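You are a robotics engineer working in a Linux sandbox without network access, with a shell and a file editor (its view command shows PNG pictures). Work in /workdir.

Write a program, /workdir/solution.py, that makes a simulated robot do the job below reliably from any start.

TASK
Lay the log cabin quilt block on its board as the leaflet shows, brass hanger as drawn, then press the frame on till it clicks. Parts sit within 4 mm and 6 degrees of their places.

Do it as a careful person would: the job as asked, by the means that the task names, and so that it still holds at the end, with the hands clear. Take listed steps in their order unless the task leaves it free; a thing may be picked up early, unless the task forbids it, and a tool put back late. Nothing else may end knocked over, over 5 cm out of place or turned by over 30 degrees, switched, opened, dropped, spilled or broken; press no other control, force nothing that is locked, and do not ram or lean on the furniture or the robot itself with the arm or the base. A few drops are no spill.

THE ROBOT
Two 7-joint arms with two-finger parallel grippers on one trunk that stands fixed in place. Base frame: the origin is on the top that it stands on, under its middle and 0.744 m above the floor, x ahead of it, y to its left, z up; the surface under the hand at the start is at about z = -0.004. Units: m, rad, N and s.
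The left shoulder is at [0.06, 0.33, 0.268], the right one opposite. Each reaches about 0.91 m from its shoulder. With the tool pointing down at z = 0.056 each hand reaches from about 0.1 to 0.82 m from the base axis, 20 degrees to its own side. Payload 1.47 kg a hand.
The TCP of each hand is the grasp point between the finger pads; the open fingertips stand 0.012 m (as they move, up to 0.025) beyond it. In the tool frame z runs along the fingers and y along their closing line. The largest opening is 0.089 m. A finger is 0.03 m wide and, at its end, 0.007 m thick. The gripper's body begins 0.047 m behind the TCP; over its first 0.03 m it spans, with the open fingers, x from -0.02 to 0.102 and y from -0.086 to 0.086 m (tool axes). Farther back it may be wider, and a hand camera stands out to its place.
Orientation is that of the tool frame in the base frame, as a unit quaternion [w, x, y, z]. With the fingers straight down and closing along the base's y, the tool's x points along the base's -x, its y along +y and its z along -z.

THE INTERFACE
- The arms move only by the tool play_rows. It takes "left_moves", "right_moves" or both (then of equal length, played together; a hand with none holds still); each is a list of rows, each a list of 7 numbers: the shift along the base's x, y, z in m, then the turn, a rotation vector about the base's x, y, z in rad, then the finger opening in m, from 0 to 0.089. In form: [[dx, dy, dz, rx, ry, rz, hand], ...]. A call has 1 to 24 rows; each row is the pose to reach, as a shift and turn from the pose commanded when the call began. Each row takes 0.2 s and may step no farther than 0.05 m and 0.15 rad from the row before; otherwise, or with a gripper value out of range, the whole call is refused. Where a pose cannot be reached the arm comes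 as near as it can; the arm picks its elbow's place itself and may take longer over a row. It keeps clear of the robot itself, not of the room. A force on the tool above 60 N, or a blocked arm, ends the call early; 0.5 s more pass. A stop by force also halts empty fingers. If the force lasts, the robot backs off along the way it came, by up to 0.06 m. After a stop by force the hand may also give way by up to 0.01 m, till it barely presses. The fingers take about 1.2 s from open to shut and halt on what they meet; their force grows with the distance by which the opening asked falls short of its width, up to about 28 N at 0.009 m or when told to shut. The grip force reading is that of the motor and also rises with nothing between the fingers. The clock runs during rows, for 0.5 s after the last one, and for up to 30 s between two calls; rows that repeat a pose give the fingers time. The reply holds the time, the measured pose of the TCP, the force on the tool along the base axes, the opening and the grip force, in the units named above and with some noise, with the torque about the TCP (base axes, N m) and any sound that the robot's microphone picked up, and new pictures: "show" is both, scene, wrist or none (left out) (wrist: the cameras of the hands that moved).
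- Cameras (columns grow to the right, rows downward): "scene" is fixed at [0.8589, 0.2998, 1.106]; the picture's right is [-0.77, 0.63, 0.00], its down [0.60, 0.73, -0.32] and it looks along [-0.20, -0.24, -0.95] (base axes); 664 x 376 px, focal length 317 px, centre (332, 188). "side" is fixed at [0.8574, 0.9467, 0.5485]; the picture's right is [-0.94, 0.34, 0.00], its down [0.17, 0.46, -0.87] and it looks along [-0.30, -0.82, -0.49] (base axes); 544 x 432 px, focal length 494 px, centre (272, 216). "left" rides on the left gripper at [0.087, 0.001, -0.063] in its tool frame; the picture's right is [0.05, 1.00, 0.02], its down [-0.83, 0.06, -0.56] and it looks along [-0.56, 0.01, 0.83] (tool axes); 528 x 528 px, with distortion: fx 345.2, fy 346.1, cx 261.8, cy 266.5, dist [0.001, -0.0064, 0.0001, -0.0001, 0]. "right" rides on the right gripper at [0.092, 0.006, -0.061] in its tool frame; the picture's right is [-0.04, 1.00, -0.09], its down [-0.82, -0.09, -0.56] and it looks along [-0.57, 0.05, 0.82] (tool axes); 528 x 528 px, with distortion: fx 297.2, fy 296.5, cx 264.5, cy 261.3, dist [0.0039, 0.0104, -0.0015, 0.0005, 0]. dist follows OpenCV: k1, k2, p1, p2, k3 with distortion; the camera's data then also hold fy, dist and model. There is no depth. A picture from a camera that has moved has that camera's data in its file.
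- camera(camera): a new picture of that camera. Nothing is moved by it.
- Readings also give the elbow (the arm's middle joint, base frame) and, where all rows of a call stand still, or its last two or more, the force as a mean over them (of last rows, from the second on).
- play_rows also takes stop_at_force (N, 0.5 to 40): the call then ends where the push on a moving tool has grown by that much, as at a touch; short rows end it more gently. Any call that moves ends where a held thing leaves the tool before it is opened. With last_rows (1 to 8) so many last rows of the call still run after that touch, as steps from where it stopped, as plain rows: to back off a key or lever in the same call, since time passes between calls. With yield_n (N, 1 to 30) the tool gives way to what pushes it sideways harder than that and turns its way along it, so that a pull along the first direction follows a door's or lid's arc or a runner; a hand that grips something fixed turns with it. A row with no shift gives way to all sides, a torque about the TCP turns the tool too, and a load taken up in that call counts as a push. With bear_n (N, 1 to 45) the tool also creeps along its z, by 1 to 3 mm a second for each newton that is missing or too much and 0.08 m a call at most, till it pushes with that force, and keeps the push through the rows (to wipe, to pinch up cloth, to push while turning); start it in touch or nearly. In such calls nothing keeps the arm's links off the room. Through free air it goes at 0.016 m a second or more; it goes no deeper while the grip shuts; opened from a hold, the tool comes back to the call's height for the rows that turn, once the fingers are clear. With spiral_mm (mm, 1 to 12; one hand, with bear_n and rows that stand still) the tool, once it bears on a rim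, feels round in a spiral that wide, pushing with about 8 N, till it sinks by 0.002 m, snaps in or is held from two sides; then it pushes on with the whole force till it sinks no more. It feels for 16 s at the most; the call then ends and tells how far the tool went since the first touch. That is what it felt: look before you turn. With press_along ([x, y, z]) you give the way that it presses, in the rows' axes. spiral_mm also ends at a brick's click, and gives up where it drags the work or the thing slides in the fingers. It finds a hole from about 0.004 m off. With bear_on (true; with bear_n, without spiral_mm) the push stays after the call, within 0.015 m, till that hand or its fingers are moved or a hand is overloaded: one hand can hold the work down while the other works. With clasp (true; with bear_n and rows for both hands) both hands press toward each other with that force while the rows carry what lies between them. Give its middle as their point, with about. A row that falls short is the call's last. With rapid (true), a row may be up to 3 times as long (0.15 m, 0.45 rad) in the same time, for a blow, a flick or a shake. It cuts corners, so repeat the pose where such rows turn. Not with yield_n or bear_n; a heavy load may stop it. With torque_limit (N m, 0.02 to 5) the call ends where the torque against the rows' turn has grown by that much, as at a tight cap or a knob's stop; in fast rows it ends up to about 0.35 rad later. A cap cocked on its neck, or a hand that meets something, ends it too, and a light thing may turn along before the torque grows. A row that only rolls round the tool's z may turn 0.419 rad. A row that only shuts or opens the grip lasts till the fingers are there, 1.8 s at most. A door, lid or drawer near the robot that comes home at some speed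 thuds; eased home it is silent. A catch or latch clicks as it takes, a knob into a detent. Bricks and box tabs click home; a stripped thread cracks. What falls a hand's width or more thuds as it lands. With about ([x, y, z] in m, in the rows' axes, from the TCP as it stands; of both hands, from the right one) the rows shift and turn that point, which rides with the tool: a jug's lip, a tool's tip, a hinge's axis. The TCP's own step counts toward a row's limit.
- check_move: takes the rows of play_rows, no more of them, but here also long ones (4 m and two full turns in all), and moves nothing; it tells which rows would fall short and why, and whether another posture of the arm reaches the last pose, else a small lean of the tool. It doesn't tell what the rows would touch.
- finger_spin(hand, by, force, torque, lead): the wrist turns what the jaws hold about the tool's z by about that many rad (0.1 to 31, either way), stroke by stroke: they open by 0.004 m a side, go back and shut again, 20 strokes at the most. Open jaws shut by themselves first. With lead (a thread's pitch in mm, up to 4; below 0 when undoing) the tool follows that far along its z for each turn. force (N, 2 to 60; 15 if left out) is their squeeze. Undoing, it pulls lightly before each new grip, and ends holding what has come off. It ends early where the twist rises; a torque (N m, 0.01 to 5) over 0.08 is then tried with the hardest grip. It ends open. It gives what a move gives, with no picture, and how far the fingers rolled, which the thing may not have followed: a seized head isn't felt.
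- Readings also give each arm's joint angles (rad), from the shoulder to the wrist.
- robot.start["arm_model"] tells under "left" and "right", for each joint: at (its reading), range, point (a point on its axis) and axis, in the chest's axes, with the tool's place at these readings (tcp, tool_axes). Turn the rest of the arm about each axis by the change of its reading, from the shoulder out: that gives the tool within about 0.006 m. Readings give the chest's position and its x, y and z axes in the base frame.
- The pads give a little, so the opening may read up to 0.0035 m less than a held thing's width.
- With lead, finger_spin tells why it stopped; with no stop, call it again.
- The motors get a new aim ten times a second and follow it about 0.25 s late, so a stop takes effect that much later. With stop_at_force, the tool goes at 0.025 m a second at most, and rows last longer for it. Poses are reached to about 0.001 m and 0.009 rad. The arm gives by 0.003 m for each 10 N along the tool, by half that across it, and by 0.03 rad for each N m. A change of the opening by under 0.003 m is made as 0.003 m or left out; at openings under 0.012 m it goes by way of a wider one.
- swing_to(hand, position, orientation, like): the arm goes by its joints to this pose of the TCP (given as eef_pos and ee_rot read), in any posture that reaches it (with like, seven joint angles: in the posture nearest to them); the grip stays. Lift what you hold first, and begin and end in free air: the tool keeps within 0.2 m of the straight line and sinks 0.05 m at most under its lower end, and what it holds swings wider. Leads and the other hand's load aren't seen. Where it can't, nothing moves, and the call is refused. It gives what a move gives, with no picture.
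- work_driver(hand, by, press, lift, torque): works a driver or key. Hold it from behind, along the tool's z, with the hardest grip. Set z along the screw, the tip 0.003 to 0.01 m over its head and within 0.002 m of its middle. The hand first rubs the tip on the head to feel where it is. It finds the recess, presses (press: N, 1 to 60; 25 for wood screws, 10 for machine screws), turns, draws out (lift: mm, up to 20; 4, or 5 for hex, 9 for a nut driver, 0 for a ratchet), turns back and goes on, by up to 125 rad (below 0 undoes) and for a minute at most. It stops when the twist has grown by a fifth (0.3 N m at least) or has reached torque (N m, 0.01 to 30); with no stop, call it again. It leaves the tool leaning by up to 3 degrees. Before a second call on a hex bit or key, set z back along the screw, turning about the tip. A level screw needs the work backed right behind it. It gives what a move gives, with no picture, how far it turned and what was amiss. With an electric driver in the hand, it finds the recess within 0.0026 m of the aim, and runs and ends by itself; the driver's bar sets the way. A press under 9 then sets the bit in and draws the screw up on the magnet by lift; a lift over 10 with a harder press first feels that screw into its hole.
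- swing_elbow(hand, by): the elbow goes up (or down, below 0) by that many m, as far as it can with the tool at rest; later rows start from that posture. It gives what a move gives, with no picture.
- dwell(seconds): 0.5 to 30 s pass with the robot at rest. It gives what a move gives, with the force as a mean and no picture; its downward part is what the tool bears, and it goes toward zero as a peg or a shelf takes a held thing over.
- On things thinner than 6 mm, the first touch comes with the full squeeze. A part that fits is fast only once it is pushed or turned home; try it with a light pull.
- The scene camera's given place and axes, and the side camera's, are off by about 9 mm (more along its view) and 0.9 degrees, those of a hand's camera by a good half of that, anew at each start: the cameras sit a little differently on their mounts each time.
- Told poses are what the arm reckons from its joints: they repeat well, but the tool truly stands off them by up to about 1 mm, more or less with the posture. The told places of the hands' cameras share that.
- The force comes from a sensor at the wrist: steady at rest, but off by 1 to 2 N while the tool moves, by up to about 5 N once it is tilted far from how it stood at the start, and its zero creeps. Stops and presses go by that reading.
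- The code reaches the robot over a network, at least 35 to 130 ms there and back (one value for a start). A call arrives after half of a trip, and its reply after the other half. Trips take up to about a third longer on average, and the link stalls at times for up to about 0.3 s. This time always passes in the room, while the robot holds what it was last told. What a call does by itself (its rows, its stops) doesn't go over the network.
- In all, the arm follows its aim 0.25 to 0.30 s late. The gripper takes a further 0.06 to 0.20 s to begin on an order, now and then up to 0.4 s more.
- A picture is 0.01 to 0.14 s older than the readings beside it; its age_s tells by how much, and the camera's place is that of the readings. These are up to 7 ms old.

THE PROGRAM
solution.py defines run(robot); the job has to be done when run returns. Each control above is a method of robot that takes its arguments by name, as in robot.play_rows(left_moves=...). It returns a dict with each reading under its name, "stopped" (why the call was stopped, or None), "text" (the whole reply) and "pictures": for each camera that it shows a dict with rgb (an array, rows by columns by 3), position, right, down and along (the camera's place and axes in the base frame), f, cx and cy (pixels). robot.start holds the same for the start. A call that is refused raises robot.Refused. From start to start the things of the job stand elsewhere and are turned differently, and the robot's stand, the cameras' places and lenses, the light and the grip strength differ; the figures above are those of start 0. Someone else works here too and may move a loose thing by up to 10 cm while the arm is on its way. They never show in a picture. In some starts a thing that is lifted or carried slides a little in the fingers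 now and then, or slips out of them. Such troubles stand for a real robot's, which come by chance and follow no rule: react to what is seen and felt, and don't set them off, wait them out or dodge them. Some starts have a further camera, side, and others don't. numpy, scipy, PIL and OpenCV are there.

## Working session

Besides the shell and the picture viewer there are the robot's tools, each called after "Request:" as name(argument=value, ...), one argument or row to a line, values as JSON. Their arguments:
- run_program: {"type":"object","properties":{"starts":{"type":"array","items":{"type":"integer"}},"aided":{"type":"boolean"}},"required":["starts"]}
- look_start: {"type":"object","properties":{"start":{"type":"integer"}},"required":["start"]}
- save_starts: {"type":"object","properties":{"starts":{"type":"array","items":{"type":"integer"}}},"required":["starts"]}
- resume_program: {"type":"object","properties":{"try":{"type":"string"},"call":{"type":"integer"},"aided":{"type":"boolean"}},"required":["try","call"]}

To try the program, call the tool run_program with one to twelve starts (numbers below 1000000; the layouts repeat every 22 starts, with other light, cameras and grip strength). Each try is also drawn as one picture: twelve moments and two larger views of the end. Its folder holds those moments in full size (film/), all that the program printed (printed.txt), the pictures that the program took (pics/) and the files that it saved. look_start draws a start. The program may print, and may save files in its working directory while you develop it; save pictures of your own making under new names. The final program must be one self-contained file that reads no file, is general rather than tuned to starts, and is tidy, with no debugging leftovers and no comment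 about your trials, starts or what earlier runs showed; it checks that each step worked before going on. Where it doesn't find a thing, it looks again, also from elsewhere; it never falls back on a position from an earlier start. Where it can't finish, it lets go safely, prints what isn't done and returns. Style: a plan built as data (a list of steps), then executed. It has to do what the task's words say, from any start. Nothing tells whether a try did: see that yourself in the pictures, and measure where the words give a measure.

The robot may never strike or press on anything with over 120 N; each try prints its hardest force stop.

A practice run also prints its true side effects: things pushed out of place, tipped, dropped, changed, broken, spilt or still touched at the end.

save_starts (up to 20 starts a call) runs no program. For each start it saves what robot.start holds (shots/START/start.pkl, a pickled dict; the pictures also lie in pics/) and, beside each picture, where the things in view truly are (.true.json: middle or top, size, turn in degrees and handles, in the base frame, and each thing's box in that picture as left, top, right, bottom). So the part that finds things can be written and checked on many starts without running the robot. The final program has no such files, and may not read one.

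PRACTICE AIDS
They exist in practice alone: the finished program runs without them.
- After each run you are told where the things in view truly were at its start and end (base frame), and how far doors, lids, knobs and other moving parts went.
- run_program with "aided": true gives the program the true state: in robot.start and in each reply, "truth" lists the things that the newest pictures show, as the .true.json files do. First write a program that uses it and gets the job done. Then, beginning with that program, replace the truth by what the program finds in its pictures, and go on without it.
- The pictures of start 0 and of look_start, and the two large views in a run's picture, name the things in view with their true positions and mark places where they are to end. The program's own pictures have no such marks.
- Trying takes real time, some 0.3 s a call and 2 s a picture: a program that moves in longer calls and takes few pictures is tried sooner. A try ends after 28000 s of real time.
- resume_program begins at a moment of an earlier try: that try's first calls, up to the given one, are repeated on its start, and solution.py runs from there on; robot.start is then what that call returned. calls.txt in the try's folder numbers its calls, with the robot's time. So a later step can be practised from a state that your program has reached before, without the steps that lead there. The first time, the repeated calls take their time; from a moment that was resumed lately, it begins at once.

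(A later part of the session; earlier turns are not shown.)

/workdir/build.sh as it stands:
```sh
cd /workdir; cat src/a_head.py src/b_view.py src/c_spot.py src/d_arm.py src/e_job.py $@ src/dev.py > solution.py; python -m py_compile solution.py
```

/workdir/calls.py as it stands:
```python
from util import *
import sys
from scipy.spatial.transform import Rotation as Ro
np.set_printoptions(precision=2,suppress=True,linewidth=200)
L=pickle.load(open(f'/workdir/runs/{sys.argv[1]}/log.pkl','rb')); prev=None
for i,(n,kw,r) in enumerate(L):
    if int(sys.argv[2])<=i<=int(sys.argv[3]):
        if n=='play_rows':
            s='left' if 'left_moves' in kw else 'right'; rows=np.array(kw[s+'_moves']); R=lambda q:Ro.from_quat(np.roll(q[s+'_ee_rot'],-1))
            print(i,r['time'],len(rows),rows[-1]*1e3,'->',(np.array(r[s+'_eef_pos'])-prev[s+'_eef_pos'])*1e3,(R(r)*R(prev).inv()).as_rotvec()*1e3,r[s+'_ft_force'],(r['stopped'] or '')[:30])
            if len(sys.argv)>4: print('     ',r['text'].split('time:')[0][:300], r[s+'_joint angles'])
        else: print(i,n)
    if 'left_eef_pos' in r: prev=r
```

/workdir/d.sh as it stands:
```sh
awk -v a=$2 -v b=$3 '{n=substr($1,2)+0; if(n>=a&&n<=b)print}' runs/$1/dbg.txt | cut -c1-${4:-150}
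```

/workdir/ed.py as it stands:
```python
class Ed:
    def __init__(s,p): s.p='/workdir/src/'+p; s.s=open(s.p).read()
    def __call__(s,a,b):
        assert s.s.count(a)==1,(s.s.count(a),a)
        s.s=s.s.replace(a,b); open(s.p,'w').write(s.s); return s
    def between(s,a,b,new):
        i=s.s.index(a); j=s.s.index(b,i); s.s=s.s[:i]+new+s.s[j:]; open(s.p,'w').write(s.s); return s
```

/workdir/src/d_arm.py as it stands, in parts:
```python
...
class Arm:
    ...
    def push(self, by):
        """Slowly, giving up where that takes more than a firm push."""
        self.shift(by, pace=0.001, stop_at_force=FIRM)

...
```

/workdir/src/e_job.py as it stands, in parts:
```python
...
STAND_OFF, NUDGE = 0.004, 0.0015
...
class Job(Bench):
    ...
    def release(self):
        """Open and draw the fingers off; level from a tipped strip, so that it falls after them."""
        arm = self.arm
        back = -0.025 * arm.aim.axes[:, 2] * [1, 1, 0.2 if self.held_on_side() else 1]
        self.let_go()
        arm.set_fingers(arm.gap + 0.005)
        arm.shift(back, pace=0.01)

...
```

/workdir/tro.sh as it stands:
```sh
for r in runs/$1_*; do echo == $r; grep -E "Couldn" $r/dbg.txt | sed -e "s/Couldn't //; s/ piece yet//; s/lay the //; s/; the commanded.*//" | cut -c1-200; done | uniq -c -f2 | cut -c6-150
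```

Request:
run_program(
  starts=[25,47,40,18,27,35,48,45],
  aided=true,
)

```text
start 25: the program ran to its end; ended at 1585 s after 971 calls; force stops 0; side effects: none; picture: runs/032_start25/film.png
truly, at the start (base frame, m): hearth square middle [0.665, -0.192, 0.005], turned -160.0 degrees; quilt strip middle [0.581, 0.695, 0.0], turned 164.0 degrees; quilt strip middle [0.524, -0.085, 0.005], turned 131.0 degrees; quilt strip middle [0.635, 0.446, 0.004], turned 75.0 degrees; quilt strip middle [0.517, -0.236, 0.005], turned -69.0 degrees; quilt strip middle [0.674, -0.052, 0.005], turned 77.0 degrees; quilt strip middle [0.462, -0.091, 0.005], turned -86.0 degrees; quilt strip middle [0.725, -0.175, 0.005], turned -71.0 degrees; quilt strip middle [0.624, 0.562, 0.004], turned -88.0 degrees; quilt strip middle [0.547, -0.193, 0.005], turned -58.0 degrees; quilt strip middle [0.623, -0.087, 0.005], turned -75.0 degrees; quilt strip middle [0.581, 0.462, 0.004], turned -80.0 degrees; quilt strip middle [0.588, -0.124, 0.005], turned -67.0 degrees; block frame middle [0.449, 0.479, 0.008], turned -80.0 degrees; leaflet middle [0.24, -0.147, 0.125], turned 89.0 degrees; strip tray middle [0.585, -0.141, -0.001], turned 105.0 degrees
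truly, at the end (base frame, m): hearth square middle [0.598, 0.181, 0.013], turned -107.0 degrees; quilt strip middle [0.607, 0.211, 0.013], turned 163.0 degrees; quilt strip middle [0.569, 0.2, 0.013], turned -107.0 degrees; quilt strip middle [0.577, 0.153, 0.013], turned -17.0 degrees; quilt strip middle [0.628, 0.172, 0.013], turned 73.0 degrees; quilt strip middle [0.612, 0.23, 0.013], turned 163.0 degrees; quilt strip middle [0.55, 0.205, 0.013], turned 73.0 degrees; quilt strip middle [0.573, 0.133, 0.013], turned 163.0 degrees; quilt strip middle [0.647, 0.165, 0.013], turned -107.0 degrees; quilt strip middle [0.617, 0.25, 0.013], turned -17.0 degrees; quilt strip middle [0.531, 0.212, 0.013], turned -107.0 degrees; quilt strip middle [0.567, 0.114, 0.013], turned 163.0 degrees; quilt strip middle [0.666, 0.16, 0.013], turned 73.0 degrees; block frame middle [0.597, 0.181, 0.016], turned -107.0 degrees; yellow t-shirt middle [0.188, 0.618, 0.024], its own corners (two of the hem, then the upper outer ends) [[0.266, 0.631, -0.006], [0.195, 0.615, -0.006], [0.129, 0.711, -0.007], [0.25, 0.548, -0.007]], the middle of its top edge [0.102, 0.632, -0.003], 20% lying open
MB 318 real 1788 5 [971 1585s] The block is laid and the frame has clicked on.

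start 47: the program ran to its end; ended at 1548 s after 949 calls; force stops 0; side effects: none; picture: runs/032_start47/film.png
truly, at the start (base frame, m): hearth square middle [0.665, -0.192, 0.005], turned -160.0 degrees; quilt strip middle [0.581, 0.695, 0.0], turned 164.0 degrees; quilt strip middle [0.524, -0.085, 0.005], turned 131.0 degrees; quilt strip middle [0.635, 0.446, 0.004], turned 75.0 degrees; quilt strip middle [0.517, -0.236, 0.005], turned -69.0 degrees; quilt strip middle [0.674, -0.052, 0.005], turned 77.0 degrees; quilt strip middle [0.462, -0.091, 0.005], turned -86.0 degrees; quilt strip middle [0.725, -0.175, 0.005], turned -71.0 degrees; quilt strip middle [0.624, 0.562, 0.004], turned -88.0 degrees; quilt strip middle [0.547, -0.193, 0.005], turned -58.0 degrees; quilt strip middle [0.623, -0.087, 0.005], turned -75.0 degrees; quilt strip middle [0.581, 0.462, 0.004], turned -80.0 degrees; quilt strip middle [0.588, -0.124, 0.005], turned -67.0 degrees; block frame middle [0.449, 0.479, 0.008], turned -80.0 degrees; leaflet middle [0.24, -0.147, 0.125], turned 89.0 degrees; backing board middle [0.58, 0.188, 0.003], turned 72.0 degrees
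truly, at the end (base frame, m): hearth square middle [0.595, 0.184, 0.013], turned -107.0 degrees; quilt strip middle [0.603, 0.214, 0.013], turned 164.0 degrees; quilt strip middle [0.567, 0.204, 0.013], turned -107.0 degrees; quilt strip middle [0.576, 0.157, 0.013], turned -17.0 degrees; quilt strip middle [0.625, 0.174, 0.013], turned 73.0 degrees; quilt strip middle [0.61, 0.235, 0.013], turned 163.0 degrees; quilt strip middle [0.547, 0.209, 0.013], turned 73.0 degrees; quilt strip middle [0.57, 0.137, 0.013], turned 163.0 degrees; quilt strip middle [0.644, 0.169, 0.013], turned -107.0 degrees; quilt strip middle [0.616, 0.254, 0.013], turned 163.0 degrees; quilt strip middle [0.528, 0.215, 0.013], turned -107.0 degrees; quilt strip middle [0.563, 0.118, 0.013], turned 163.0 degrees; quilt strip middle [0.664, 0.163, 0.013], turned 73.0 degrees; block frame middle [0.594, 0.185, 0.016], turned -107.0 degrees; yellow t-shirt middle [0.188, 0.618, 0.024], its own corners (two of the hem, then the upper outer ends) [[0.266, 0.631, -0.006], [0.195, 0.615, -0.006], [0.129, 0.711, -0.007], [0.25, 0.548, -0.007]], the middle of its top edge [0.102, 0.632, -0.003], 20% lying open
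MB 318 real 1789 4 [949 1548s] The block is laid and the frame has clicked on.

start 40: the program ran to its end; ended at 1227 s after 804 calls; force stops 0; side effects: none; picture: runs/032_start40/film.png
truly, at the start (base frame, m): hearth square middle [0.577, -0.162, 0.005], turned -116.0 degrees; quilt strip middle [0.542, 0.613, 0.005], turned 99.0 degrees; quilt strip middle [0.462, -0.008, 0.005], turned -76.0 degrees; quilt strip middle [0.571, 0.446, 0.005], turned 90.0 degrees; quilt strip middle [0.401, -0.138, 0.005], turned -93.0 degrees; quilt strip middle [0.619, -0.016, 0.005], turned 90.0 degrees; quilt strip middle [0.426, -0.025, 0.005], turned 98.0 degrees; quilt strip middle [0.636, -0.127, 0.005], turned 81.0 degrees; quilt strip middle [0.474, -0.12, 0.005], turned -94.0 degrees; quilt strip middle [0.584, 0.563, 0.005], turned -84.0 degrees; quilt strip middle [0.561, -0.043, 0.005], turned -84.0 degrees; quilt strip middle [0.53, 0.496, 0.005], turned -89.0 degrees; quilt strip middle [0.524, -0.079, 0.005], turned -89.0 degrees; block frame middle [0.405, 0.532, 0.008], turned -89.0 degrees; strip tray middle [0.524, -0.079, -0.002], turned 91.0 degrees; leaflet middle [0.249, -0.178, 0.124], turned 95.0 degrees
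truly, at the end (base frame, m): hearth square middle [0.521, 0.244, 0.013], turned 19.0 degrees; quilt strip middle [0.51, 0.274, 0.013], turned 19.0 degrees; quilt strip middle [0.486, 0.243, 0.013], turned -71.0 degrees; quilt strip middle [0.521, 0.209, 0.013], turned 19.0 degrees; quilt strip middle [0.552, 0.253, 0.013], turned -71.0 degrees; quilt strip middle [0.504, 0.294, 0.013], turned -161.0 degrees; quilt strip middle [0.466, 0.236, 0.013], turned 109.0 degrees; quilt strip middle [0.527, 0.189, 0.013], turned 19.0 degrees; quilt strip middle [0.571, 0.261, 0.013], turned -71.0 degrees; quilt strip middle [0.497, 0.314, 0.013], turned -161.0 degrees; quilt strip middle [0.446, 0.23, 0.013], turned -71.0 degrees; quilt strip middle [0.535, 0.169, 0.013], turned -161.0 degrees; quilt strip middle [0.591, 0.267, 0.013], turned -71.0 degrees; block frame middle [0.521, 0.243, 0.017], turned -71.0 degrees; yellow t-shirt middle [0.143, 0.664, 0.024], its own corners (two of the hem, then the upper outer ends) [[0.221, 0.675, -0.007], [0.15, 0.661, -0.007], [0.086, 0.759, -0.007], [0.203, 0.592, -0.007]], the middle of its top edge [0.057, 0.68, -0.003], 20% lying open; frame tray middle [0.453, 0.533, -0.002], turned 91.0 degrees
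MB 321 real 1443 4 [804 1227s] The block is laid and the frame has clicked on.

start 18: the program ran to its end; ended at 1238 s after 807 calls; force stops 0; side effects: none; picture: runs/032_start18/film.png
truly, at the start (base frame, m): hearth square middle [0.577, -0.162, 0.005], turned -116.0 degrees; quilt strip middle [0.542, 0.613, 0.005], turned 99.0 degrees; quilt strip middle [0.462, -0.008, 0.005], turned -76.0 degrees; quilt strip middle [0.571, 0.446, 0.005], turned 90.0 degrees; quilt strip middle [0.401, -0.138, 0.005], turned -93.0 degrees; quilt strip middle [0.619, -0.016, 0.005], turned 90.0 degrees; quilt strip middle [0.426, -0.025, 0.005], turned 98.0 degrees; quilt strip middle [0.636, -0.127, 0.005], turned 81.0 degrees; quilt strip middle [0.474, -0.12, 0.005], turned -94.0 degrees; quilt strip middle [0.584, 0.563, 0.005], turned -84.0 degrees; quilt strip middle [0.561, -0.043, 0.005], turned -84.0 degrees; quilt strip middle [0.53, 0.496, 0.005], turned -89.0 degrees; quilt strip middle [0.524, -0.079, 0.005], turned -89.0 degrees; block frame middle [0.405, 0.532, 0.008], turned -89.0 degrees; strip tray middle [0.524, -0.079, -0.002], turned 91.0 degrees; leaflet middle [0.249, -0.178, 0.124], turned 95.0 degrees
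truly, at the end (base frame, m): hearth square middle [0.518, 0.241, 0.013], turned 17.0 degrees; quilt strip middle [0.508, 0.272, 0.013], turned 17.0 degrees; quilt strip middle [0.483, 0.24, 0.013], turned -73.0 degrees; quilt strip middle [0.519, 0.207, 0.013], turned 17.0 degrees; quilt strip middle [0.549, 0.249, 0.013], turned -73.0 degrees; quilt strip middle [0.501, 0.292, 0.013], turned -163.0 degrees; quilt strip middle [0.463, 0.235, 0.013], turned 107.0 degrees; quilt strip middle [0.525, 0.187, 0.013], turned 17.0 degrees; quilt strip middle [0.569, 0.256, 0.013], turned -73.0 degrees; quilt strip middle [0.495, 0.312, 0.013], turned -163.0 degrees; quilt strip middle [0.443, 0.229, 0.013], turned -73.0 degrees; quilt strip middle [0.53, 0.166, 0.013], turned -163.0 degrees; quilt strip middle [0.589, 0.263, 0.013], turned -73.0 degrees; block frame middle [0.518, 0.241, 0.017], turned -73.0 degrees; yellow t-shirt middle [0.143, 0.664, 0.024], its own corners (two of the hem, then the upper outer ends) [[0.221, 0.675, -0.007], [0.15, 0.661, -0.007], [0.086, 0.759, -0.007], [0.203, 0.592, -0.007]], the middle of its top edge [0.057, 0.68, -0.003], 20% lying open; frame tray middle [0.452, 0.532, -0.002], turned 91.0 degrees
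MB 317 real 1444 5 [807 1238s] The block is laid and the frame has clicked on.

start 27: the program ran to its end; ended at 1083 s after 701 calls; force stops 0; side effects: none; picture: runs/032_start27/film.png
truly, at the start (base frame, m): hearth square middle [0.56, -0.402, 0.009], turned -102.0 degrees; quilt strip middle [0.619, 0.418, 0.009], turned -62.0 degrees; quilt strip middle [0.456, -0.232, 0.009], turned 16.0 degrees; quilt strip middle [0.679, 0.254, 0.009], turned 83.0 degrees; quilt strip middle [0.596, -0.25, 0.009], turned 86.0 degrees; quilt strip middle [0.393, -0.356, 0.009], turned 96.0 degrees; quilt strip middle [0.61, -0.355, 0.009], turned -81.0 degrees; quilt strip middle [0.388, -0.239, 0.014], turned 100.0 degrees; quilt strip middle [0.456, -0.357, 0.009], turned 96.0 degrees; quilt strip middle [0.69, 0.387, 0.009], turned 73.0 degrees; quilt strip middle [0.631, 0.305, 0.009], turned -91.0 degrees; quilt strip middle [0.556, -0.25, 0.009], turned 92.0 degrees; quilt strip middle [0.514, -0.347, 0.009], turned 88.0 degrees; block frame middle [0.493, 0.318, 0.013], turned -96.0 degrees; leaflet middle [0.223, -0.327, 0.13], turned 85.0 degrees; strip tray middle [0.51, -0.301, 0.003], turned 89.0 degrees
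truly, at the end (base frame, m): hearth square middle [0.529, 0.021, 0.017], turned -49.0 degrees; quilt strip middle [0.55, 0.04, 0.017], turned -49.0 degrees; quilt strip middle [0.516, 0.049, 0.017], turned 41.0 degrees; quilt strip middle [0.5, 0.007, 0.017], turned -49.0 degrees; quilt strip middle [0.548, -0.002, 0.017], turned 41.0 degrees; quilt strip middle [0.565, 0.053, 0.017], turned 131.0 degrees; quilt strip middle [0.504, 0.064, 0.017], turned 41.0 degrees; quilt strip middle [0.485, -0.005, 0.017], turned -49.0 degrees; quilt strip middle [0.56, -0.017, 0.017], turned -139.0 degrees; quilt strip middle [0.58, 0.065, 0.017], turned -49.0 degrees; quilt strip middle [0.491, 0.078, 0.017], turned 41.0 degrees; quilt strip middle [0.471, -0.017, 0.017], turned -49.0 degrees; quilt strip middle [0.573, -0.031, 0.017], turned 41.0 degrees; block frame middle [0.528, 0.02, 0.02], turned -139.0 degrees; yellow t-shirt middle [0.256, 0.495, 0.029], its own corners (two of the hem, then the upper outer ends) [[0.335, 0.493, -0.001], [0.263, 0.491, -0.001], [0.215, 0.598, -0.001], [0.304, 0.414, -0.001]], the middle of its top edge [0.174, 0.525, 0.003], 20% lying open
MB 320 real 1340 1 [701 1083s] The block is laid and the frame has clicked on.

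start 35: the program ran to its end; ended at 1437 s after 920 calls; force stops 0; side effects: none; picture: runs/032_start35/film.png
truly, at the start (base frame, m): hearth square middle [0.624, -0.341, 0.011], turned 114.0 degrees; quilt strip middle [0.639, 0.467, 0.011], turned 94.0 degrees; quilt strip middle [0.518, -0.187, 0.011], turned 84.0 degrees; quilt strip middle [0.7, 0.28, 0.011], turned -67.0 degrees; quilt strip middle [0.472, -0.307, 0.011], turned -92.0 degrees; quilt strip middle [0.656, -0.16, 0.011], turned -90.0 degrees; quilt strip middle [0.682, -0.287, 0.011], turned -67.0 degrees; quilt strip middle [0.467, -0.176, 0.011], turned -88.0 degrees; quilt strip middle [0.662, 0.548, 0.007], turned 179.0 degrees; quilt strip middle [0.511, -0.293, 0.011], turned -89.0 degrees; quilt strip middle [0.652, 0.332, 0.011], turned 96.0 degrees; quilt strip middle [0.606, -0.216, 0.011], turned 102.0 degrees; quilt strip middle [0.567, -0.244, 0.011], turned -85.0 degrees; block frame middle [0.526, 0.348, 0.014], turned -82.0 degrees; leaflet middle [0.254, -0.249, 0.132], turned 92.0 degrees; strip tray middle [0.567, -0.244, 0.006], turned 95.0 degrees
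truly, at the end (base frame, m): hearth square middle [0.585, 0.05, 0.019], turned 72.0 degrees; quilt strip middle [0.594, 0.079, 0.019], turned -17.0 degrees; quilt strip middle [0.559, 0.069, 0.019], turned 73.0 degrees; quilt strip middle [0.567, 0.025, 0.019], turned -17.0 degrees; quilt strip middle [0.613, 0.042, 0.019], turned -107.0 degrees; quilt strip middle [0.6, 0.097, 0.019], turned 163.0 degrees; quilt strip middle [0.541, 0.075, 0.019], turned 73.0 degrees; quilt strip middle [0.56, 0.008, 0.019], turned 163.0 degrees; quilt strip middle [0.631, 0.037, 0.019], turned 73.0 degrees; quilt strip middle [0.605, 0.116, 0.019], turned 163.0 degrees; quilt strip middle [0.523, 0.081, 0.019], turned 73.0 degrees; quilt strip middle [0.555, -0.011, 0.019], turned 163.0 degrees; quilt strip middle [0.649, 0.031, 0.019], turned 73.0 degrees; block frame middle [0.585, 0.051, 0.022], turned -107.0 degrees; yellow t-shirt middle [0.241, 0.52, 0.032], its own corners (two of the hem, then the upper outer ends) [[0.32, 0.525, 0.001], [0.248, 0.516, 0.001], [0.191, 0.618, 0.001], [0.297, 0.444, 0.001]], the middle of its top edge [0.157, 0.541, 0.005], 20% lying open
MB 319 real 1663 6 [920 1437s] The block is laid and the frame has clicked on.

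start 48: the program ran to its end; ended at 1080 s after 666 calls; force stops 0; side effects: none; picture: runs/032_start48/film.png
truly, at the start (base frame, m): hearth square middle [0.614, -0.399, 0.008], turned 162.0 degrees; quilt strip middle [0.593, 0.54, 0.004], turned -170.0 degrees; quilt strip middle [0.521, -0.213, 0.008], turned 119.0 degrees; quilt strip middle [0.651, 0.257, 0.008], turned 77.0 degrees; quilt strip middle [0.449, -0.381, 0.008], turned -63.0 degrees; quilt strip middle [0.682, -0.257, 0.008], turned -126.0 degrees; quilt strip middle [0.456, -0.229, 0.008], turned 103.0 degrees; quilt strip middle [0.672, -0.389, 0.008], turned -111.0 degrees; quilt strip middle [0.508, -0.333, 0.008], turned 77.0 degrees; quilt strip middle [0.624, 0.414, 0.008], turned -96.0 degrees; quilt strip middle [0.617, -0.277, 0.008], turned -99.0 degrees; quilt strip middle [0.571, 0.321, 0.008], turned -97.0 degrees; quilt strip middle [0.569, -0.28, 0.008], turned -90.0 degrees; block frame middle [0.449, 0.341, 0.011], turned -96.0 degrees; leaflet middle [0.235, -0.33, 0.129], turned 99.0 degrees; backing board middle [0.514, 0.034, 0.006], turned 55.0 degrees
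truly, at the end (base frame, m): hearth square middle [0.528, 0.026, 0.016], turned -123.0 degrees; quilt strip middle [0.546, 0.05, 0.016], turned 147.0 degrees; quilt strip middle [0.51, 0.051, 0.016], turned -123.0 degrees; quilt strip middle [0.505, 0.006, 0.016], turned -33.0 degrees; quilt strip middle [0.555, 0.01, 0.016], turned 57.0 degrees; quilt strip middle [0.555, 0.067, 0.016], turned 147.0 degrees; quilt strip middle [0.493, 0.061, 0.016], turned -123.0 degrees; quilt strip middle [0.494, -0.01, 0.016], turned 147.0 degrees; quilt strip middle [0.571, -0.001, 0.016], turned 57.0 degrees; quilt strip middle [0.566, 0.083, 0.016], turned 147.0 degrees; quilt strip middle [0.477, 0.071, 0.016], turned -123.0 degrees; quilt strip middle [0.484, -0.026, 0.016], turned 147.0 degrees; quilt strip middle [0.587, -0.011, 0.016], turned -123.0 degrees; block frame middle [0.529, 0.026, 0.019], turned -123.0 degrees; yellow t-shirt middle [0.189, 0.467, 0.028], its own corners (two of the hem, then the upper outer ends) [[0.267, 0.48, -0.002], [0.196, 0.464, -0.002], [0.13, 0.56, -0.003], [0.251, 0.396, -0.003]], the middle of its top edge [0.103, 0.48, 0.001], 20% lying open
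MB 318 real 1317 1 [666 1080s] The block is laid and the frame has clicked on.

start 45: the program ran to its end; ended at 1221 s after 792 calls; force stops 0; side effects: none; picture: runs/032_start45/film.png
truly, at the start (base frame, m): hearth square middle [0.64, -0.298, 0.011], turned 131.0 degrees; quilt strip middle [0.614, 0.565, 0.007], turned 12.0 degrees; quilt strip middle [0.496, -0.156, 0.011], turned 75.0 degrees; quilt strip middle [0.698, 0.315, 0.011], turned 98.0 degrees; quilt strip middle [0.648, -0.186, 0.011], turned 94.0 degrees; quilt strip middle [0.448, -0.29, 0.011], turned -81.0 degrees; quilt strip middle [0.701, -0.403, 0.007], turned -174.0 degrees; quilt strip middle [0.448, -0.173, 0.011], turned -87.0 degrees; quilt strip middle [0.506, -0.299, 0.011], turned -79.0 degrees; quilt strip middle [0.696, 0.431, 0.011], turned -95.0 degrees; quilt strip middle [0.652, 0.347, 0.011], turned -91.0 degrees; quilt strip middle [0.596, -0.2, 0.011], turned 90.0 degrees; quilt strip middle [0.551, -0.223, 0.011], turned -81.0 degrees; block frame middle [0.517, 0.391, 0.014], turned -91.0 degrees; leaflet middle [0.226, -0.301, 0.131], turned 86.0 degrees; strip tray middle [0.548, -0.239, 0.004], turned 91.0 degrees
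truly, at the end (base frame, m): hearth square middle [0.597, 0.053, 0.02], turned 84.0 degrees; quilt strip middle [0.601, 0.085, 0.02], turned -5.0 degrees; quilt strip middle [0.565, 0.069, 0.02], turned 83.0 degrees; quilt strip middle [0.583, 0.022, 0.02], turned 173.0 degrees; quilt strip middle [0.63, 0.05, 0.02], turned -97.0 degrees; quilt strip middle [0.603, 0.108, 0.02], turned -7.0 degrees; quilt strip middle [0.544, 0.071, 0.02], turned -97.0 degrees; quilt strip middle [0.58, 0.001, 0.02], turned 173.0 degrees; quilt strip middle [0.651, 0.047, 0.02], turned -97.0 degrees; quilt strip middle [0.606, 0.129, 0.02], turned 173.0 degrees; quilt strip middle [0.523, 0.073, 0.02], turned 83.0 degrees; quilt strip middle [0.578, -0.02, 0.02], turned -7.0 degrees; quilt strip middle [0.671, 0.045, 0.02], turned -97.0 degrees; block frame middle [0.597, 0.054, 0.023], turned -96.0 degrees; yellow t-shirt middle [0.26, 0.535, 0.03], its own corners (two of the hem, then the upper outer ends) [[0.339, 0.539, 0.0], [0.267, 0.531, -0.001], [0.213, 0.635, -0.001], [0.313, 0.458, -0.001]], the middle of its top edge [0.177, 0.56, 0.003], 20% lying open
MB 319 real 1438 0 [792 1221s] The block is laid and the frame has clicked on.
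```

```bash
cd /workdir && sh tro.sh 032
```

```text
 1 == runs/032_start18
 1 [123 226s] purple 7 x 1: the fingers had no room beside it
 1 [245 408s] blue 6 x 1: nothing was felt there
 1 [451 706s] teal 4 x 1: it slid in the fingers
 1 [475 745s] teal 4 x 1: the board isn't where it was
 1 [691 1065s] red 2 x 2: it slid in the fingers
 1 == runs/032_start25
 1 [105 210s] purple 8 x 1: the left arm didn't arrive (stopped in row 9 (left hand): the held thing left the tool
 1 [197 360s] purple 7 x 1: the fingers had no room beside it
 1 [217 394s] purple 7 x 1: it slid in the fingers
 1 [876 1410s] set the frame on yet: the left arm didn't arrive (stopped in row 19 (left hand): the held thing left the tool
 1 [949 1541s] press the frame till it clicks yet: the right arm didn't arrive (it fell short)
 1 == runs/032_start27
 1 [548 845s] cream 2 x 1: the fingers had no room beside it
 1 == runs/032_start35
 1 [104 212s] purple 8 x 1: nothing was felt there
 1 [315 520s] blue 6 x 1: it slid in the fingers
 1 [388 633s] blue 5 x 1: the right arm didn't arrive (it fell short)
 2 [422 696s] blue 5 x 1: the fingers had no room beside it
 1 [802 1253s] red 2 x 2: it slid in the fingers
 1 == runs/032_start40
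 1 [81 163s] purple 8 x 1: it slid in the fingers
 1 [147 263s] purple 7 x 1: the fingers had no room beside it
 1 [659 1001s] red 2 x 2: it slid in the fingers
 1 [731 1099s] set the frame on yet: it slid in the fingers
 2 == runs/032_start45
 1 [148 266s] purple 7 x 1: the fingers had no room beside it
 1 [415 720s] blue 5 x 1: it slid in the fingers
 2 [544 921s] pink 4 x 1: it slid in the fingers
 1 == runs/032_start48
 1 [236 411s] blue 6 x 1: nothing was felt there
```

View /workdir/runs/032_start25/film.png

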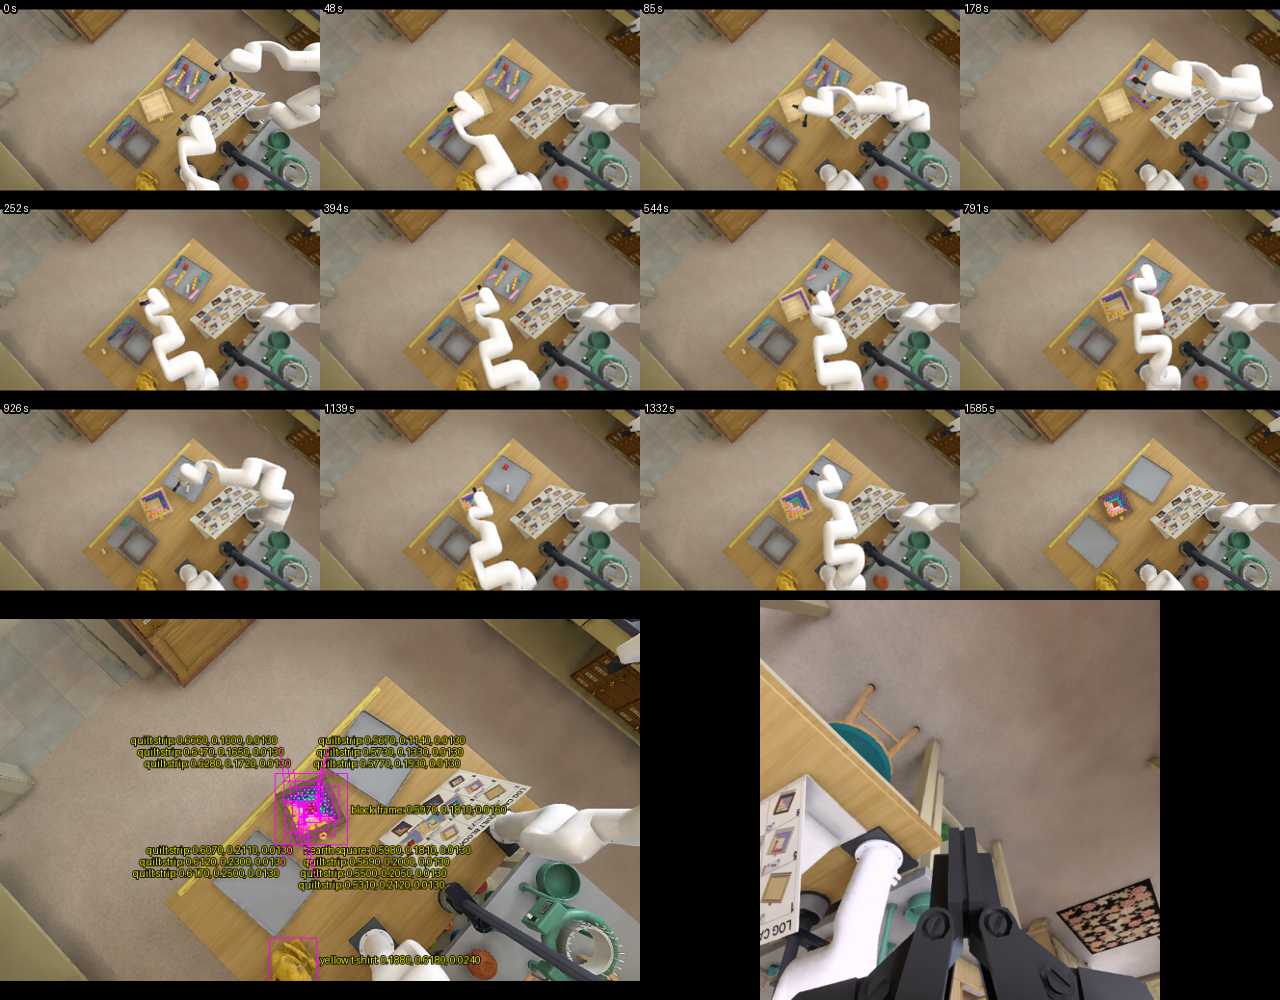

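```bash
cd /workdir && python calls.py runs/032_start25 940 971 | cut -c1-220; sh d.sh runs/032_start25 930 971 | cut -c1-250
```

```text
Traceback (most recent call last):
  File "/workdir/calls.py", line 5, in <module>
    L=pickle.load(open(f'/workdir/runs/{sys.argv[1]}/log.pkl','rb')); prev=None
                  ~~~~^^^^^^^^^^^^^^^^^^^^^^^^^^^^^^^^^^^^^^^^^^^^^
FileNotFoundError: [Errno 2] No such file or directory: '/workdir/runs/runs/032_start25/log.pkl'
awk: fatal: cannot open file `runs/runs/032_start25/dbg.txt' for reading: No such file or directory
```

```bash
cd /workdir && cat d.sh; cat calls.py; grep -n "" runs/032_start35/dbg.txt | awk -F'[][ ]' '$2>=365 && $2<=460' | cut -c1-200
```

```text
awk -v a=$2 -v b=$3 '{n=substr($1,2)+0; if(n>=a&&n<=b)print}' runs/$1/dbg.txt | cut -c1-${4:-150}
from util import *
import sys
from scipy.spatial.transform import Rotation as Ro
np.set_printoptions(precision=2,suppress=True,linewidth=200)
L=pickle.load(open(f'/workdir/runs/{sys.argv[1]}/log.pkl','rb')); prev=None
for i,(n,kw,r) in enumerate(L):
    if int(sys.argv[2])<=i<=int(sys.argv[3]):
        if n=='play_rows':
            s='left' if 'left_moves' in kw else 'right'; rows=np.array(kw[s+'_moves']); R=lambda q:Ro.from_quat(np.roll(q[s+'_ee_rot'],-1))
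            print(i,r['time'],len(rows),rows[-1]*1e3,'->',(np.array(r[s+'_eef_pos'])-prev[s+'_eef_pos'])*1e3,(R(r)*R(prev).inv()).as_rotvec()*1e3,r[s+'_ft_force'],(r['stopped'] or '')[:30])
            if len(sys.argv)>4: print('     ',r['text'].split('time:')[0][:300], r[s+'_joint angles'])
        else: print(i,n)
    if 'left_eef_pos' in r: prev=r
146:[368 607s]    top 0.81 4.33
147:[371 610s]    hover 0.67 2.36 [0.3643 0.1025 0.    ] 0.0015
148:[374 614s]    gap 0.0188 0.0188 8.1
149:[375 614s]    held 0.67 [-0.3504  0.499  -0.3937] [-0.     -0.004  -0.0011] [-0.5116 -0.4788 24.8742]
150:[378 620s]      slip [0 0] 0.98 0.98
151:[378 620s]    board [0.97] [ 0.7868 -0.0922] -0.005
152:[380 621s]      slip [0 0] 0.98 0.98
153:[380 621s]    board [0.97] [0.0205 0.0037] 0.0043
154:[383 624s]    pushed [-2.9  1.   0.8] -0.62
155:[385 628s]    down 8.84 [1.  2.3 0.7] [-0.03  0.    0.03] -0.15
156:[388 633s] Couldn't lay the blue 5 x 1 piece yet: the right arm didn't arrive (it fell short)
157:[389 634s] LAY blue 5 x 1 piece
158:[396 649s]      fabric 2.0
159:[400 662s]    top -12.62 11.83
160:[405 668s]    spot 0.025 (array([ 0.6772,  0.3888, -0.0005]), 1.57)
161:[411 678s]    hover 0.39 1.1 [-11.0746   4.7071   0.    ] 0.009
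162:[415 683s]    rests 0.07115482105599687
163:[415 683s]    room [ 0.2984  0.9544 -0.    ]
164:[422 696s] Couldn't lay the blue 5 x 1 piece yet: the fingers had no room beside it
165:[423 698s] LAY blue 5 x 1 piece
166:[425 700s]    close left 0.28 [0.5816 0.0044 0.0362] [26.6232 -4.7405 17.1924]
167:[425 700s]      fabric 2.3
168:[429 712s]    top 0.08 11.91
169:[434 719s]    spot 0.025 (array([ 0.6792,  0.3888, -0.0005]), 1.57)
170:[440 729s]    hover 0.56 1.13 [0.6665 0.794  0.    ] -0.012
171:[444 734s]    rests 0.16315929958704728
172:[444 734s]    room [ 0.314   0.9494 -0.    ]
173:[452 749s] Couldn't lay the blue 5 x 1 piece yet: the fingers had no room beside it
174:[453 750s] LAY blue 5 x 1 piece
175:[455 752s]    close left 0.32 [0.5885 0.025  0.0354] [33.5242 15.9267 16.3091]
176:[457 757s]    close left 0.48 [0.5838 0.0286 0.0384] [-4.7025  3.5819  3.0132]
```

```bash
cd /workdir && python calls.py 032_start25 943 962 v | cut -c1-260; sh d.sh 032_start25 930 971 250
```

```text
943 1530.0 3 [0. 0. 0. 0. 0. 0. 0.] -> [ 0.5 -0.6  0.5] [-0.09 -1.99  2.  ] [1.0, 0.0, -0.1] 
       [-0.274, 0.51, 0.438, 1.81, -0.265, 0.88, 0.197]
944 1530.9 1 [  0.   0. -30.   0.   0.  -0.   0.] -> [  0.1   0.4 -30.3] [ 0.09  2.   -0.  ] [1.0, 0.3, 0.0] 
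       [-0.258, 0.562, 0.414, 1.824, -0.291, 0.815, 0.213]
945 swing_to
946 swing_to
947 1538.3 7 [  58.67   48.69 -286.09    0.      0.      0.     45.8 ] -> [  58.1   49.4 -285.7] [0. 0. 0.] [-0.7, -0.5, 0.2] 
       [0.684, 0.806, 0.017, 1.253, -0.017, 1.08, 1.192]
948 1540.3 3 [0. 0. 0. 0. 0. 0. 0.] -> [-0.1  0.   0. ] [0. 0. 0.] [-0.7, -0.4, 0.2] 
       [0.684, 0.806, 0.017, 1.253, -0.019, 1.08, 1.192]
949 1541.1 1 [  0.   0. -30.   0.   0.   0.   0.] -> [  1.6   1.2 -26.6] [ 2.91 -4.85  0.01] [-0.1, -0.6, 1.6] 
       [0.684, 0.845, 0.016, 1.267, -0.019, 1.025, 1.192]
950 1542.7 5 [ 0.  0. 45.  0.  0.  0.  0.] -> [ 0.2 -0.4 45.8] [0. 0. 0.] [0.9, 0.2, 0.0] 
       [-0.272, 0.483, 0.438, 1.798, -0.246, 0.913, 0.185]
951 1545.1 5 [ 0.  0. 45.  0.  0.  0.  0.] -> [ 0.3 -0.1 44. ] [0. 0. 0.] [-0.6, -0.5, 0.4] 
       [0.684, 0.791, 0.016, 1.236, -0.017, 1.114, 1.19]
952 1546.9 6 [  18.93  -99.26  103.17    4.24    1.44 -186.38   89.  ] -> [ 18.4 -99.6 102.7] [   6.33    3.35 -188.72] [1.1, 0.0, 0.2] 
       [-0.105, 0.517, 0.503, 1.45, -0.255, 1.243, 0.15]
953 camera
954 1549.1 5 [  67.82   73.76 -118.67    0.      0.   -600.7    89.  ] -> [  68.1   73.9 -119.3] [   1.6     0.48 -600.68] [0.3, -0.2, -0.1] 
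       [-0.211, 0.846, 0.531, 1.297, -0.442, 1.114, -0.513]
955 1551.5 3 [0. 0. 0. 0. 0. 0. 0.] -> [-0.1  0.4  0.4] [-3.62  1.69  0.  ] [0.8, -0.2, -0.2] 
       [-0.215, 0.846, 0.532, 1.299, -0.438, 1.114, -0.515]
956 1553.1 1 [  0.   0. -30.   0.   0.   0.   0.] -> [  0.8   0.7 -28.6] [-0.85 -1.81 -0.  ] [0.9, 0.0, 0.1] 
       [-0.209, 0.883, 0.513, 1.314, -0.452, 1.058, -0.508]
957 1555.0 6 [ -86.92   25.83  -14.79    2.44    3.3  -784.12    0.  ] -> [-86.6  26.  -14.3] [   5.43    6.79 -783.6 ] [-1.1, -0.4, 0.1] 
       [0.899, 0.639, -0.11, 1.541, 0.087, 0.967, 2.033]
958 1556.0 1 [  0.   0. -30.   0.   0.   0.   0.] -> [ -0.4  -0.4 -31. ] [-0.42  2.79  1.19] [-0.9, -0.7, 0.0] 
       [0.897, 0.684, -0.105, 1.56, 0.093, 0.904, 2.028]
959 1557.6 4 [  0.   0. -16.   0.   0.   0.   0.] -> [  0.7  -0.4 -11.3] [0. 0. 0.] [0.6, -0.1, 1.8] stopped in row 4 (left hand): 
       [-0.202, 0.902, 0.504, 1.312, -0.457, 1.04, -0.506]
960 1559.2 4 [  0.   0. -16.   0.   0.   0.   0.] -> [  0.2   0.4 -10.2] [-1.19 -1.61  0.  ] [-1.0, -0.7, 0.8] stopped in row 4 (right hand):
       [0.897, 0.702, -0.105, 1.562, 0.094, 0.883, 2.028]
961 1561.4 8 [0. 0. 0. 0. 0. 0. 0.] -> [ 0.7 -0.3 -0.3] [ 1.93 -5.32 -0.  ] [1.3, 0.1, 4.2] 
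       [-0.201, 0.902, 0.503, 1.314, -0.457, 1.037, -0.504]
962 1563.6 8 [0. 0. 0. 0. 0. 0. 0.] -> [ 0.2  0.2 -1.2] [0. 0. 0.] [-2.2, 0.9, 9.9] 
       [-0.201, 0.906, 0.501, 1.312, -0.457, 1.035, -0.504]
[930 1509s]    bar 1.26
[934 1516s]    bar 1.26
[938 1523s]    bar 1.09
[941 1526s]    frame 0.63 [0.0604 1.441  0.    ]
[949 1541s] Couldn't press the frame till it clicks yet: the right arm didn't arrive (it fell short)
[953 1547s]    frame 0.43 [0.1784 1.3435 0.    ]
[961 1561s]    press 5 [(array([1.3, 0.1, 4.2]), array([1.6336, 0.4677, 1.1944])), (array([-1.9, -0.9,  4.7]), array([0.4983, 0.6091, 1.5945]))] None
[962 1564s]    press 10 [(array([-2.2,  0.9,  9.9]), array([ 1.8336,  0.6677, -0.0056])), (array([-3.9, -2.7,  9.4]), array([0.8087, 0.7412, 0.5943]))] snap
[971 1585s] The block is laid and the frame has clicked on.
```

```bash
cd /workdir && python calls.py 032_start35 380 390 v | cut -c1-330; sh d.sh 032_start35 457 520 200
```

```text
380 camera
381 621.8 1 [ 0.19 -0.08 -8.    0.3  -0.1   4.29 11.8 ] -> [ 0.1 -0.1 -9.1] [-1.66  2.29  0.08] [0.2, 0.3, 0.1] 
       [0.71, 0.689, -0.169, 1.539, 0.199, 0.981, 0.775]
382 622.8 2 [ 0.   0.  -7.5 -0.   0.  -0.  11.8] -> [ 0.5  0.5 -7.3] [ 1.95 -2.39  8.12] [0.1, 0.3, -0.2] 
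       [0.728, 0.703, -0.194, 1.541, 0.22, 0.969, 0.754]
383 624.5 6 [ 5.24 -1.68  0.   -0.   -0.   -0.   11.8 ] -> [ 2.8 -1.  -0.1] [-1.05  6.31 -0.2 ] [-2.9, 1.0, 0.8] 
       [0.723, 0.712, -0.192, 1.527, 0.222, 0.979, 0.75]
384 625.5 2 [-3.35  1.08  0.    0.    0.    0.   11.8 ] -> [-0.9  0.  -0.2] [ 0.98 -6.22 -2.08] [0.2, 0.3, -0.2] 
       [0.726, 0.707, -0.194, 1.536, 0.22, 0.97, 0.752]
385 627.8 13 [ -2.39   0.77 -18.21 -22.4  -69.75  -0.    11.8 ] -> [-2.5  1.7 -6.1] [-22.89 -69.36   2.37] [1.0, 2.3, 0.7] stopped in row 9 (right hand):
       [0.775, 0.682, -0.216, 1.611, 0.182, 0.869, 0.794]
386 628.8 2 [ 0.   0.   1.  -0.  -0.   0.  11.8] -> [ 0.  -0.5  0.8] [ 0.31  1.98 -0.  ] [0.8, 2.7, 0.9] 
       [0.773, 0.681, -0.218, 1.613, 0.18, 0.871, 0.794]
387 630.6 6 [-1.68 -5.24  0.   -0.   -0.   -0.   11.8 ] -> [-1.1 -2.5  3.3] [ 5.62 -2.9  -0.01] [1.4, 5.7, 4.1] 
       [0.771, 0.665, -0.218, 1.63, 0.182, 0.864, 0.789]
388 632.8 3 [ 0.   0.   0.  -0.  -0.  -0.  23.8] -> [ 0.  -0.1  0.2] [0. 0. 0.] [0.1, 0.3, -0.2] 
       [0.771, 0.665, -0.218, 1.63, 0.182, 0.864, 0.789]
389 634.4 5 [ 0.   0.  45.   0.   0.   0.  23.8] -> [-0.9 -3.  40.9] [0. 0. 0.] [0.4, 0.4, -0.2] 
       [0.775, 0.592, -0.227, 1.621, 0.161, 0.944, 0.798]
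390 636.7 8 [-13.37  -8.97 282.4   -4.26  -1.36   0.    23.8 ] -> [-14.1  -9.1 283.3] [-8.21 -0.75  0.  ] [0.4, 0.1, 0.3] 
       [0.726, 0.492, -0.227, 0.942, 0.105, 1.719, 0.848]
[457 757s]    close left 0.48 [0.5838 0.0286 0.0384] [-4.7025  3.5819  3.0132]
[461 769s]    top -19.44 11.79
[466 775s]    spot 0.025 (array([ 0.6772,  0.3888, -0.0005]), 1.57)
[472 784s]    hover 0.67 1.55 [-4.0941 -1.2854  0.    ] 0.006
[475 789s]    gap 0.0188 0.0188 11.7
[476 789s]    held 0.67 [0.0641 0.2037 0.081 ] [-0.      0.0027  0.0003] [ 0.0095 -0.1954 20.8563]
[480 798s]    put [0.6776 0.3897 0.0118]
[485 803s]    close left 0.8 [0.6774 0.3888 0.0107] [-0.2294 -0.8603 -0.6853]
[489 813s]    top 0.87 4.35
[492 816s]    hover 0.96 2.64 [-0.1318 -0.1464  0.    ] -0.002
[495 820s]    gap 0.0188 0.0188 8.4
[496 820s]    held 1.0 [-0.43   -0.1349 -0.5155] [-0.      0.0073  0.0006] [-0.2338  0.1294 24.7696]
[499 825s]      slip [0 0] 0.98 0.98
[499 825s]    board [0.81] [0.0137 0.109 ] 0.0011
[501 826s]      slip [0 0] 0.98 0.98
[501 826s]    board [1.0] [-0.9254  0.0392] 0.0002
[504 830s]    pushed [-3.8  1.9  1.9] -0.21
[506 833s]    down 8.44 [0.1 0.2 1.2] [-0.02  0.04  0.  ] -0.2
[513 842s]    felt 0.2
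[519 848s]    board [0.92, 0.92] [ 0.2466 -0.1557] 0.0013
[519 848s]    laid 0.81 [-0.6797  0.7636] -0.0009
[519 848s]      fabric 1.7
[519 848s] LAY pink 5 x 1 piece
```

```bash
cd /workdir && python - <<'E'
from ed import Ed
e=Ed('e_job.py')
e('''            self.going_in = piece
        laid =''','''            self.going_in = piece
            self.release()
        laid =''')
e('''        arm.push((STAND_OFF + NUDGE) * outward)
        self.release()
        return True''','''        arm.push((STAND_OFF + NUDGE) * outward)
        return True''')
E
grep -n "going_in" -A1 src/e_job.py; sh build.sh; ls v | head -50; cat lf.py | head -30
```

```text
336:        self.going_in = None
337-
--
490:        if self.going_in != piece:
491-            self.fetch(piece)
--
496:            self.going_in = piece
497-            self.release()
--
500:        self.going_in = None
501-        require(laid, "it doesn't lie in its place")
a.png
a0.png
b.png
scene0.png
scene1.png
scene2.png
scene3.png
from util import *
ims=[]
for s in range(22):
    d,T=load(s)
    L=[t for t in T if t['name']=='leaflet']
    if not L: continue
    L=L[0]; y=np.radians(L['yaw']); a=np.array([np.cos(y),np.sin(y),0]); n=np.array([np.sin(y),-np.cos(y),0])
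    foot=np.array([*L['centre'][:2],L['foot_top_z'][0]])+n*0.0965
    up=-n*np.cos(np.radians(62))+np.array([0,0,np.sin(np.radians(62))])
    r=0.0008
    row=[]
    for c in ('scene','right'):
        row.append(rect(d['pictures'][c],foot+a*0.06+up*0.125,a*r,-up*r,190,160))
    im=np.hstack(row); cv2.putText(im,str(s),(2,15),0,0.5,(0,255,0),2); ims.append(im)
save('a.png',grid(ims,4))
```

```bash
cd /workdir && cat t_leaf.py | head -30; ls runs | head -30 | tr '\n' ' '; ls runs/001*/pics | head
```

```text
import pickle,sys,numpy as np
for run in sys.argv[1:]:
    L=pickle.load(open(f'runs/{run}/log.pkl','rb')); last={}; print(run,L[0][2]['right_joint angles'][:3],L[0][2]['left_joint angles'][:3])
    for i,(n,kw,r) in enumerate(L):
        for t in (r.get('truth') or []) if r.get('pictures') else []:
            if t['name'] in('leaflet','yellow t-shirt') or 'tray' in t['name']:
                k=t['name']; c=np.array(t['centre'])
                if k not in last or .002<abs(c-last[k]).max()<.2: print('  ',i,k,c,t.get('yaw'),t.get('tilt')); last[k]=c
019_start0 019_start1 019_start18 019_start19 019_start5 019_start8 020_start1 020_start10 020_start11 020_start2 020_start4 020_start6 020_start7 020_start9 023_start12 023_start13 023_start14 023_start15 023_start16 023_start17 023_start20 023_start21 024_start10 024_start14 024_start17 024_start20 024_start4 024_start6 025_start10 025_start14 ls: cannot access 'runs/001*/pics': No such file or directory
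```

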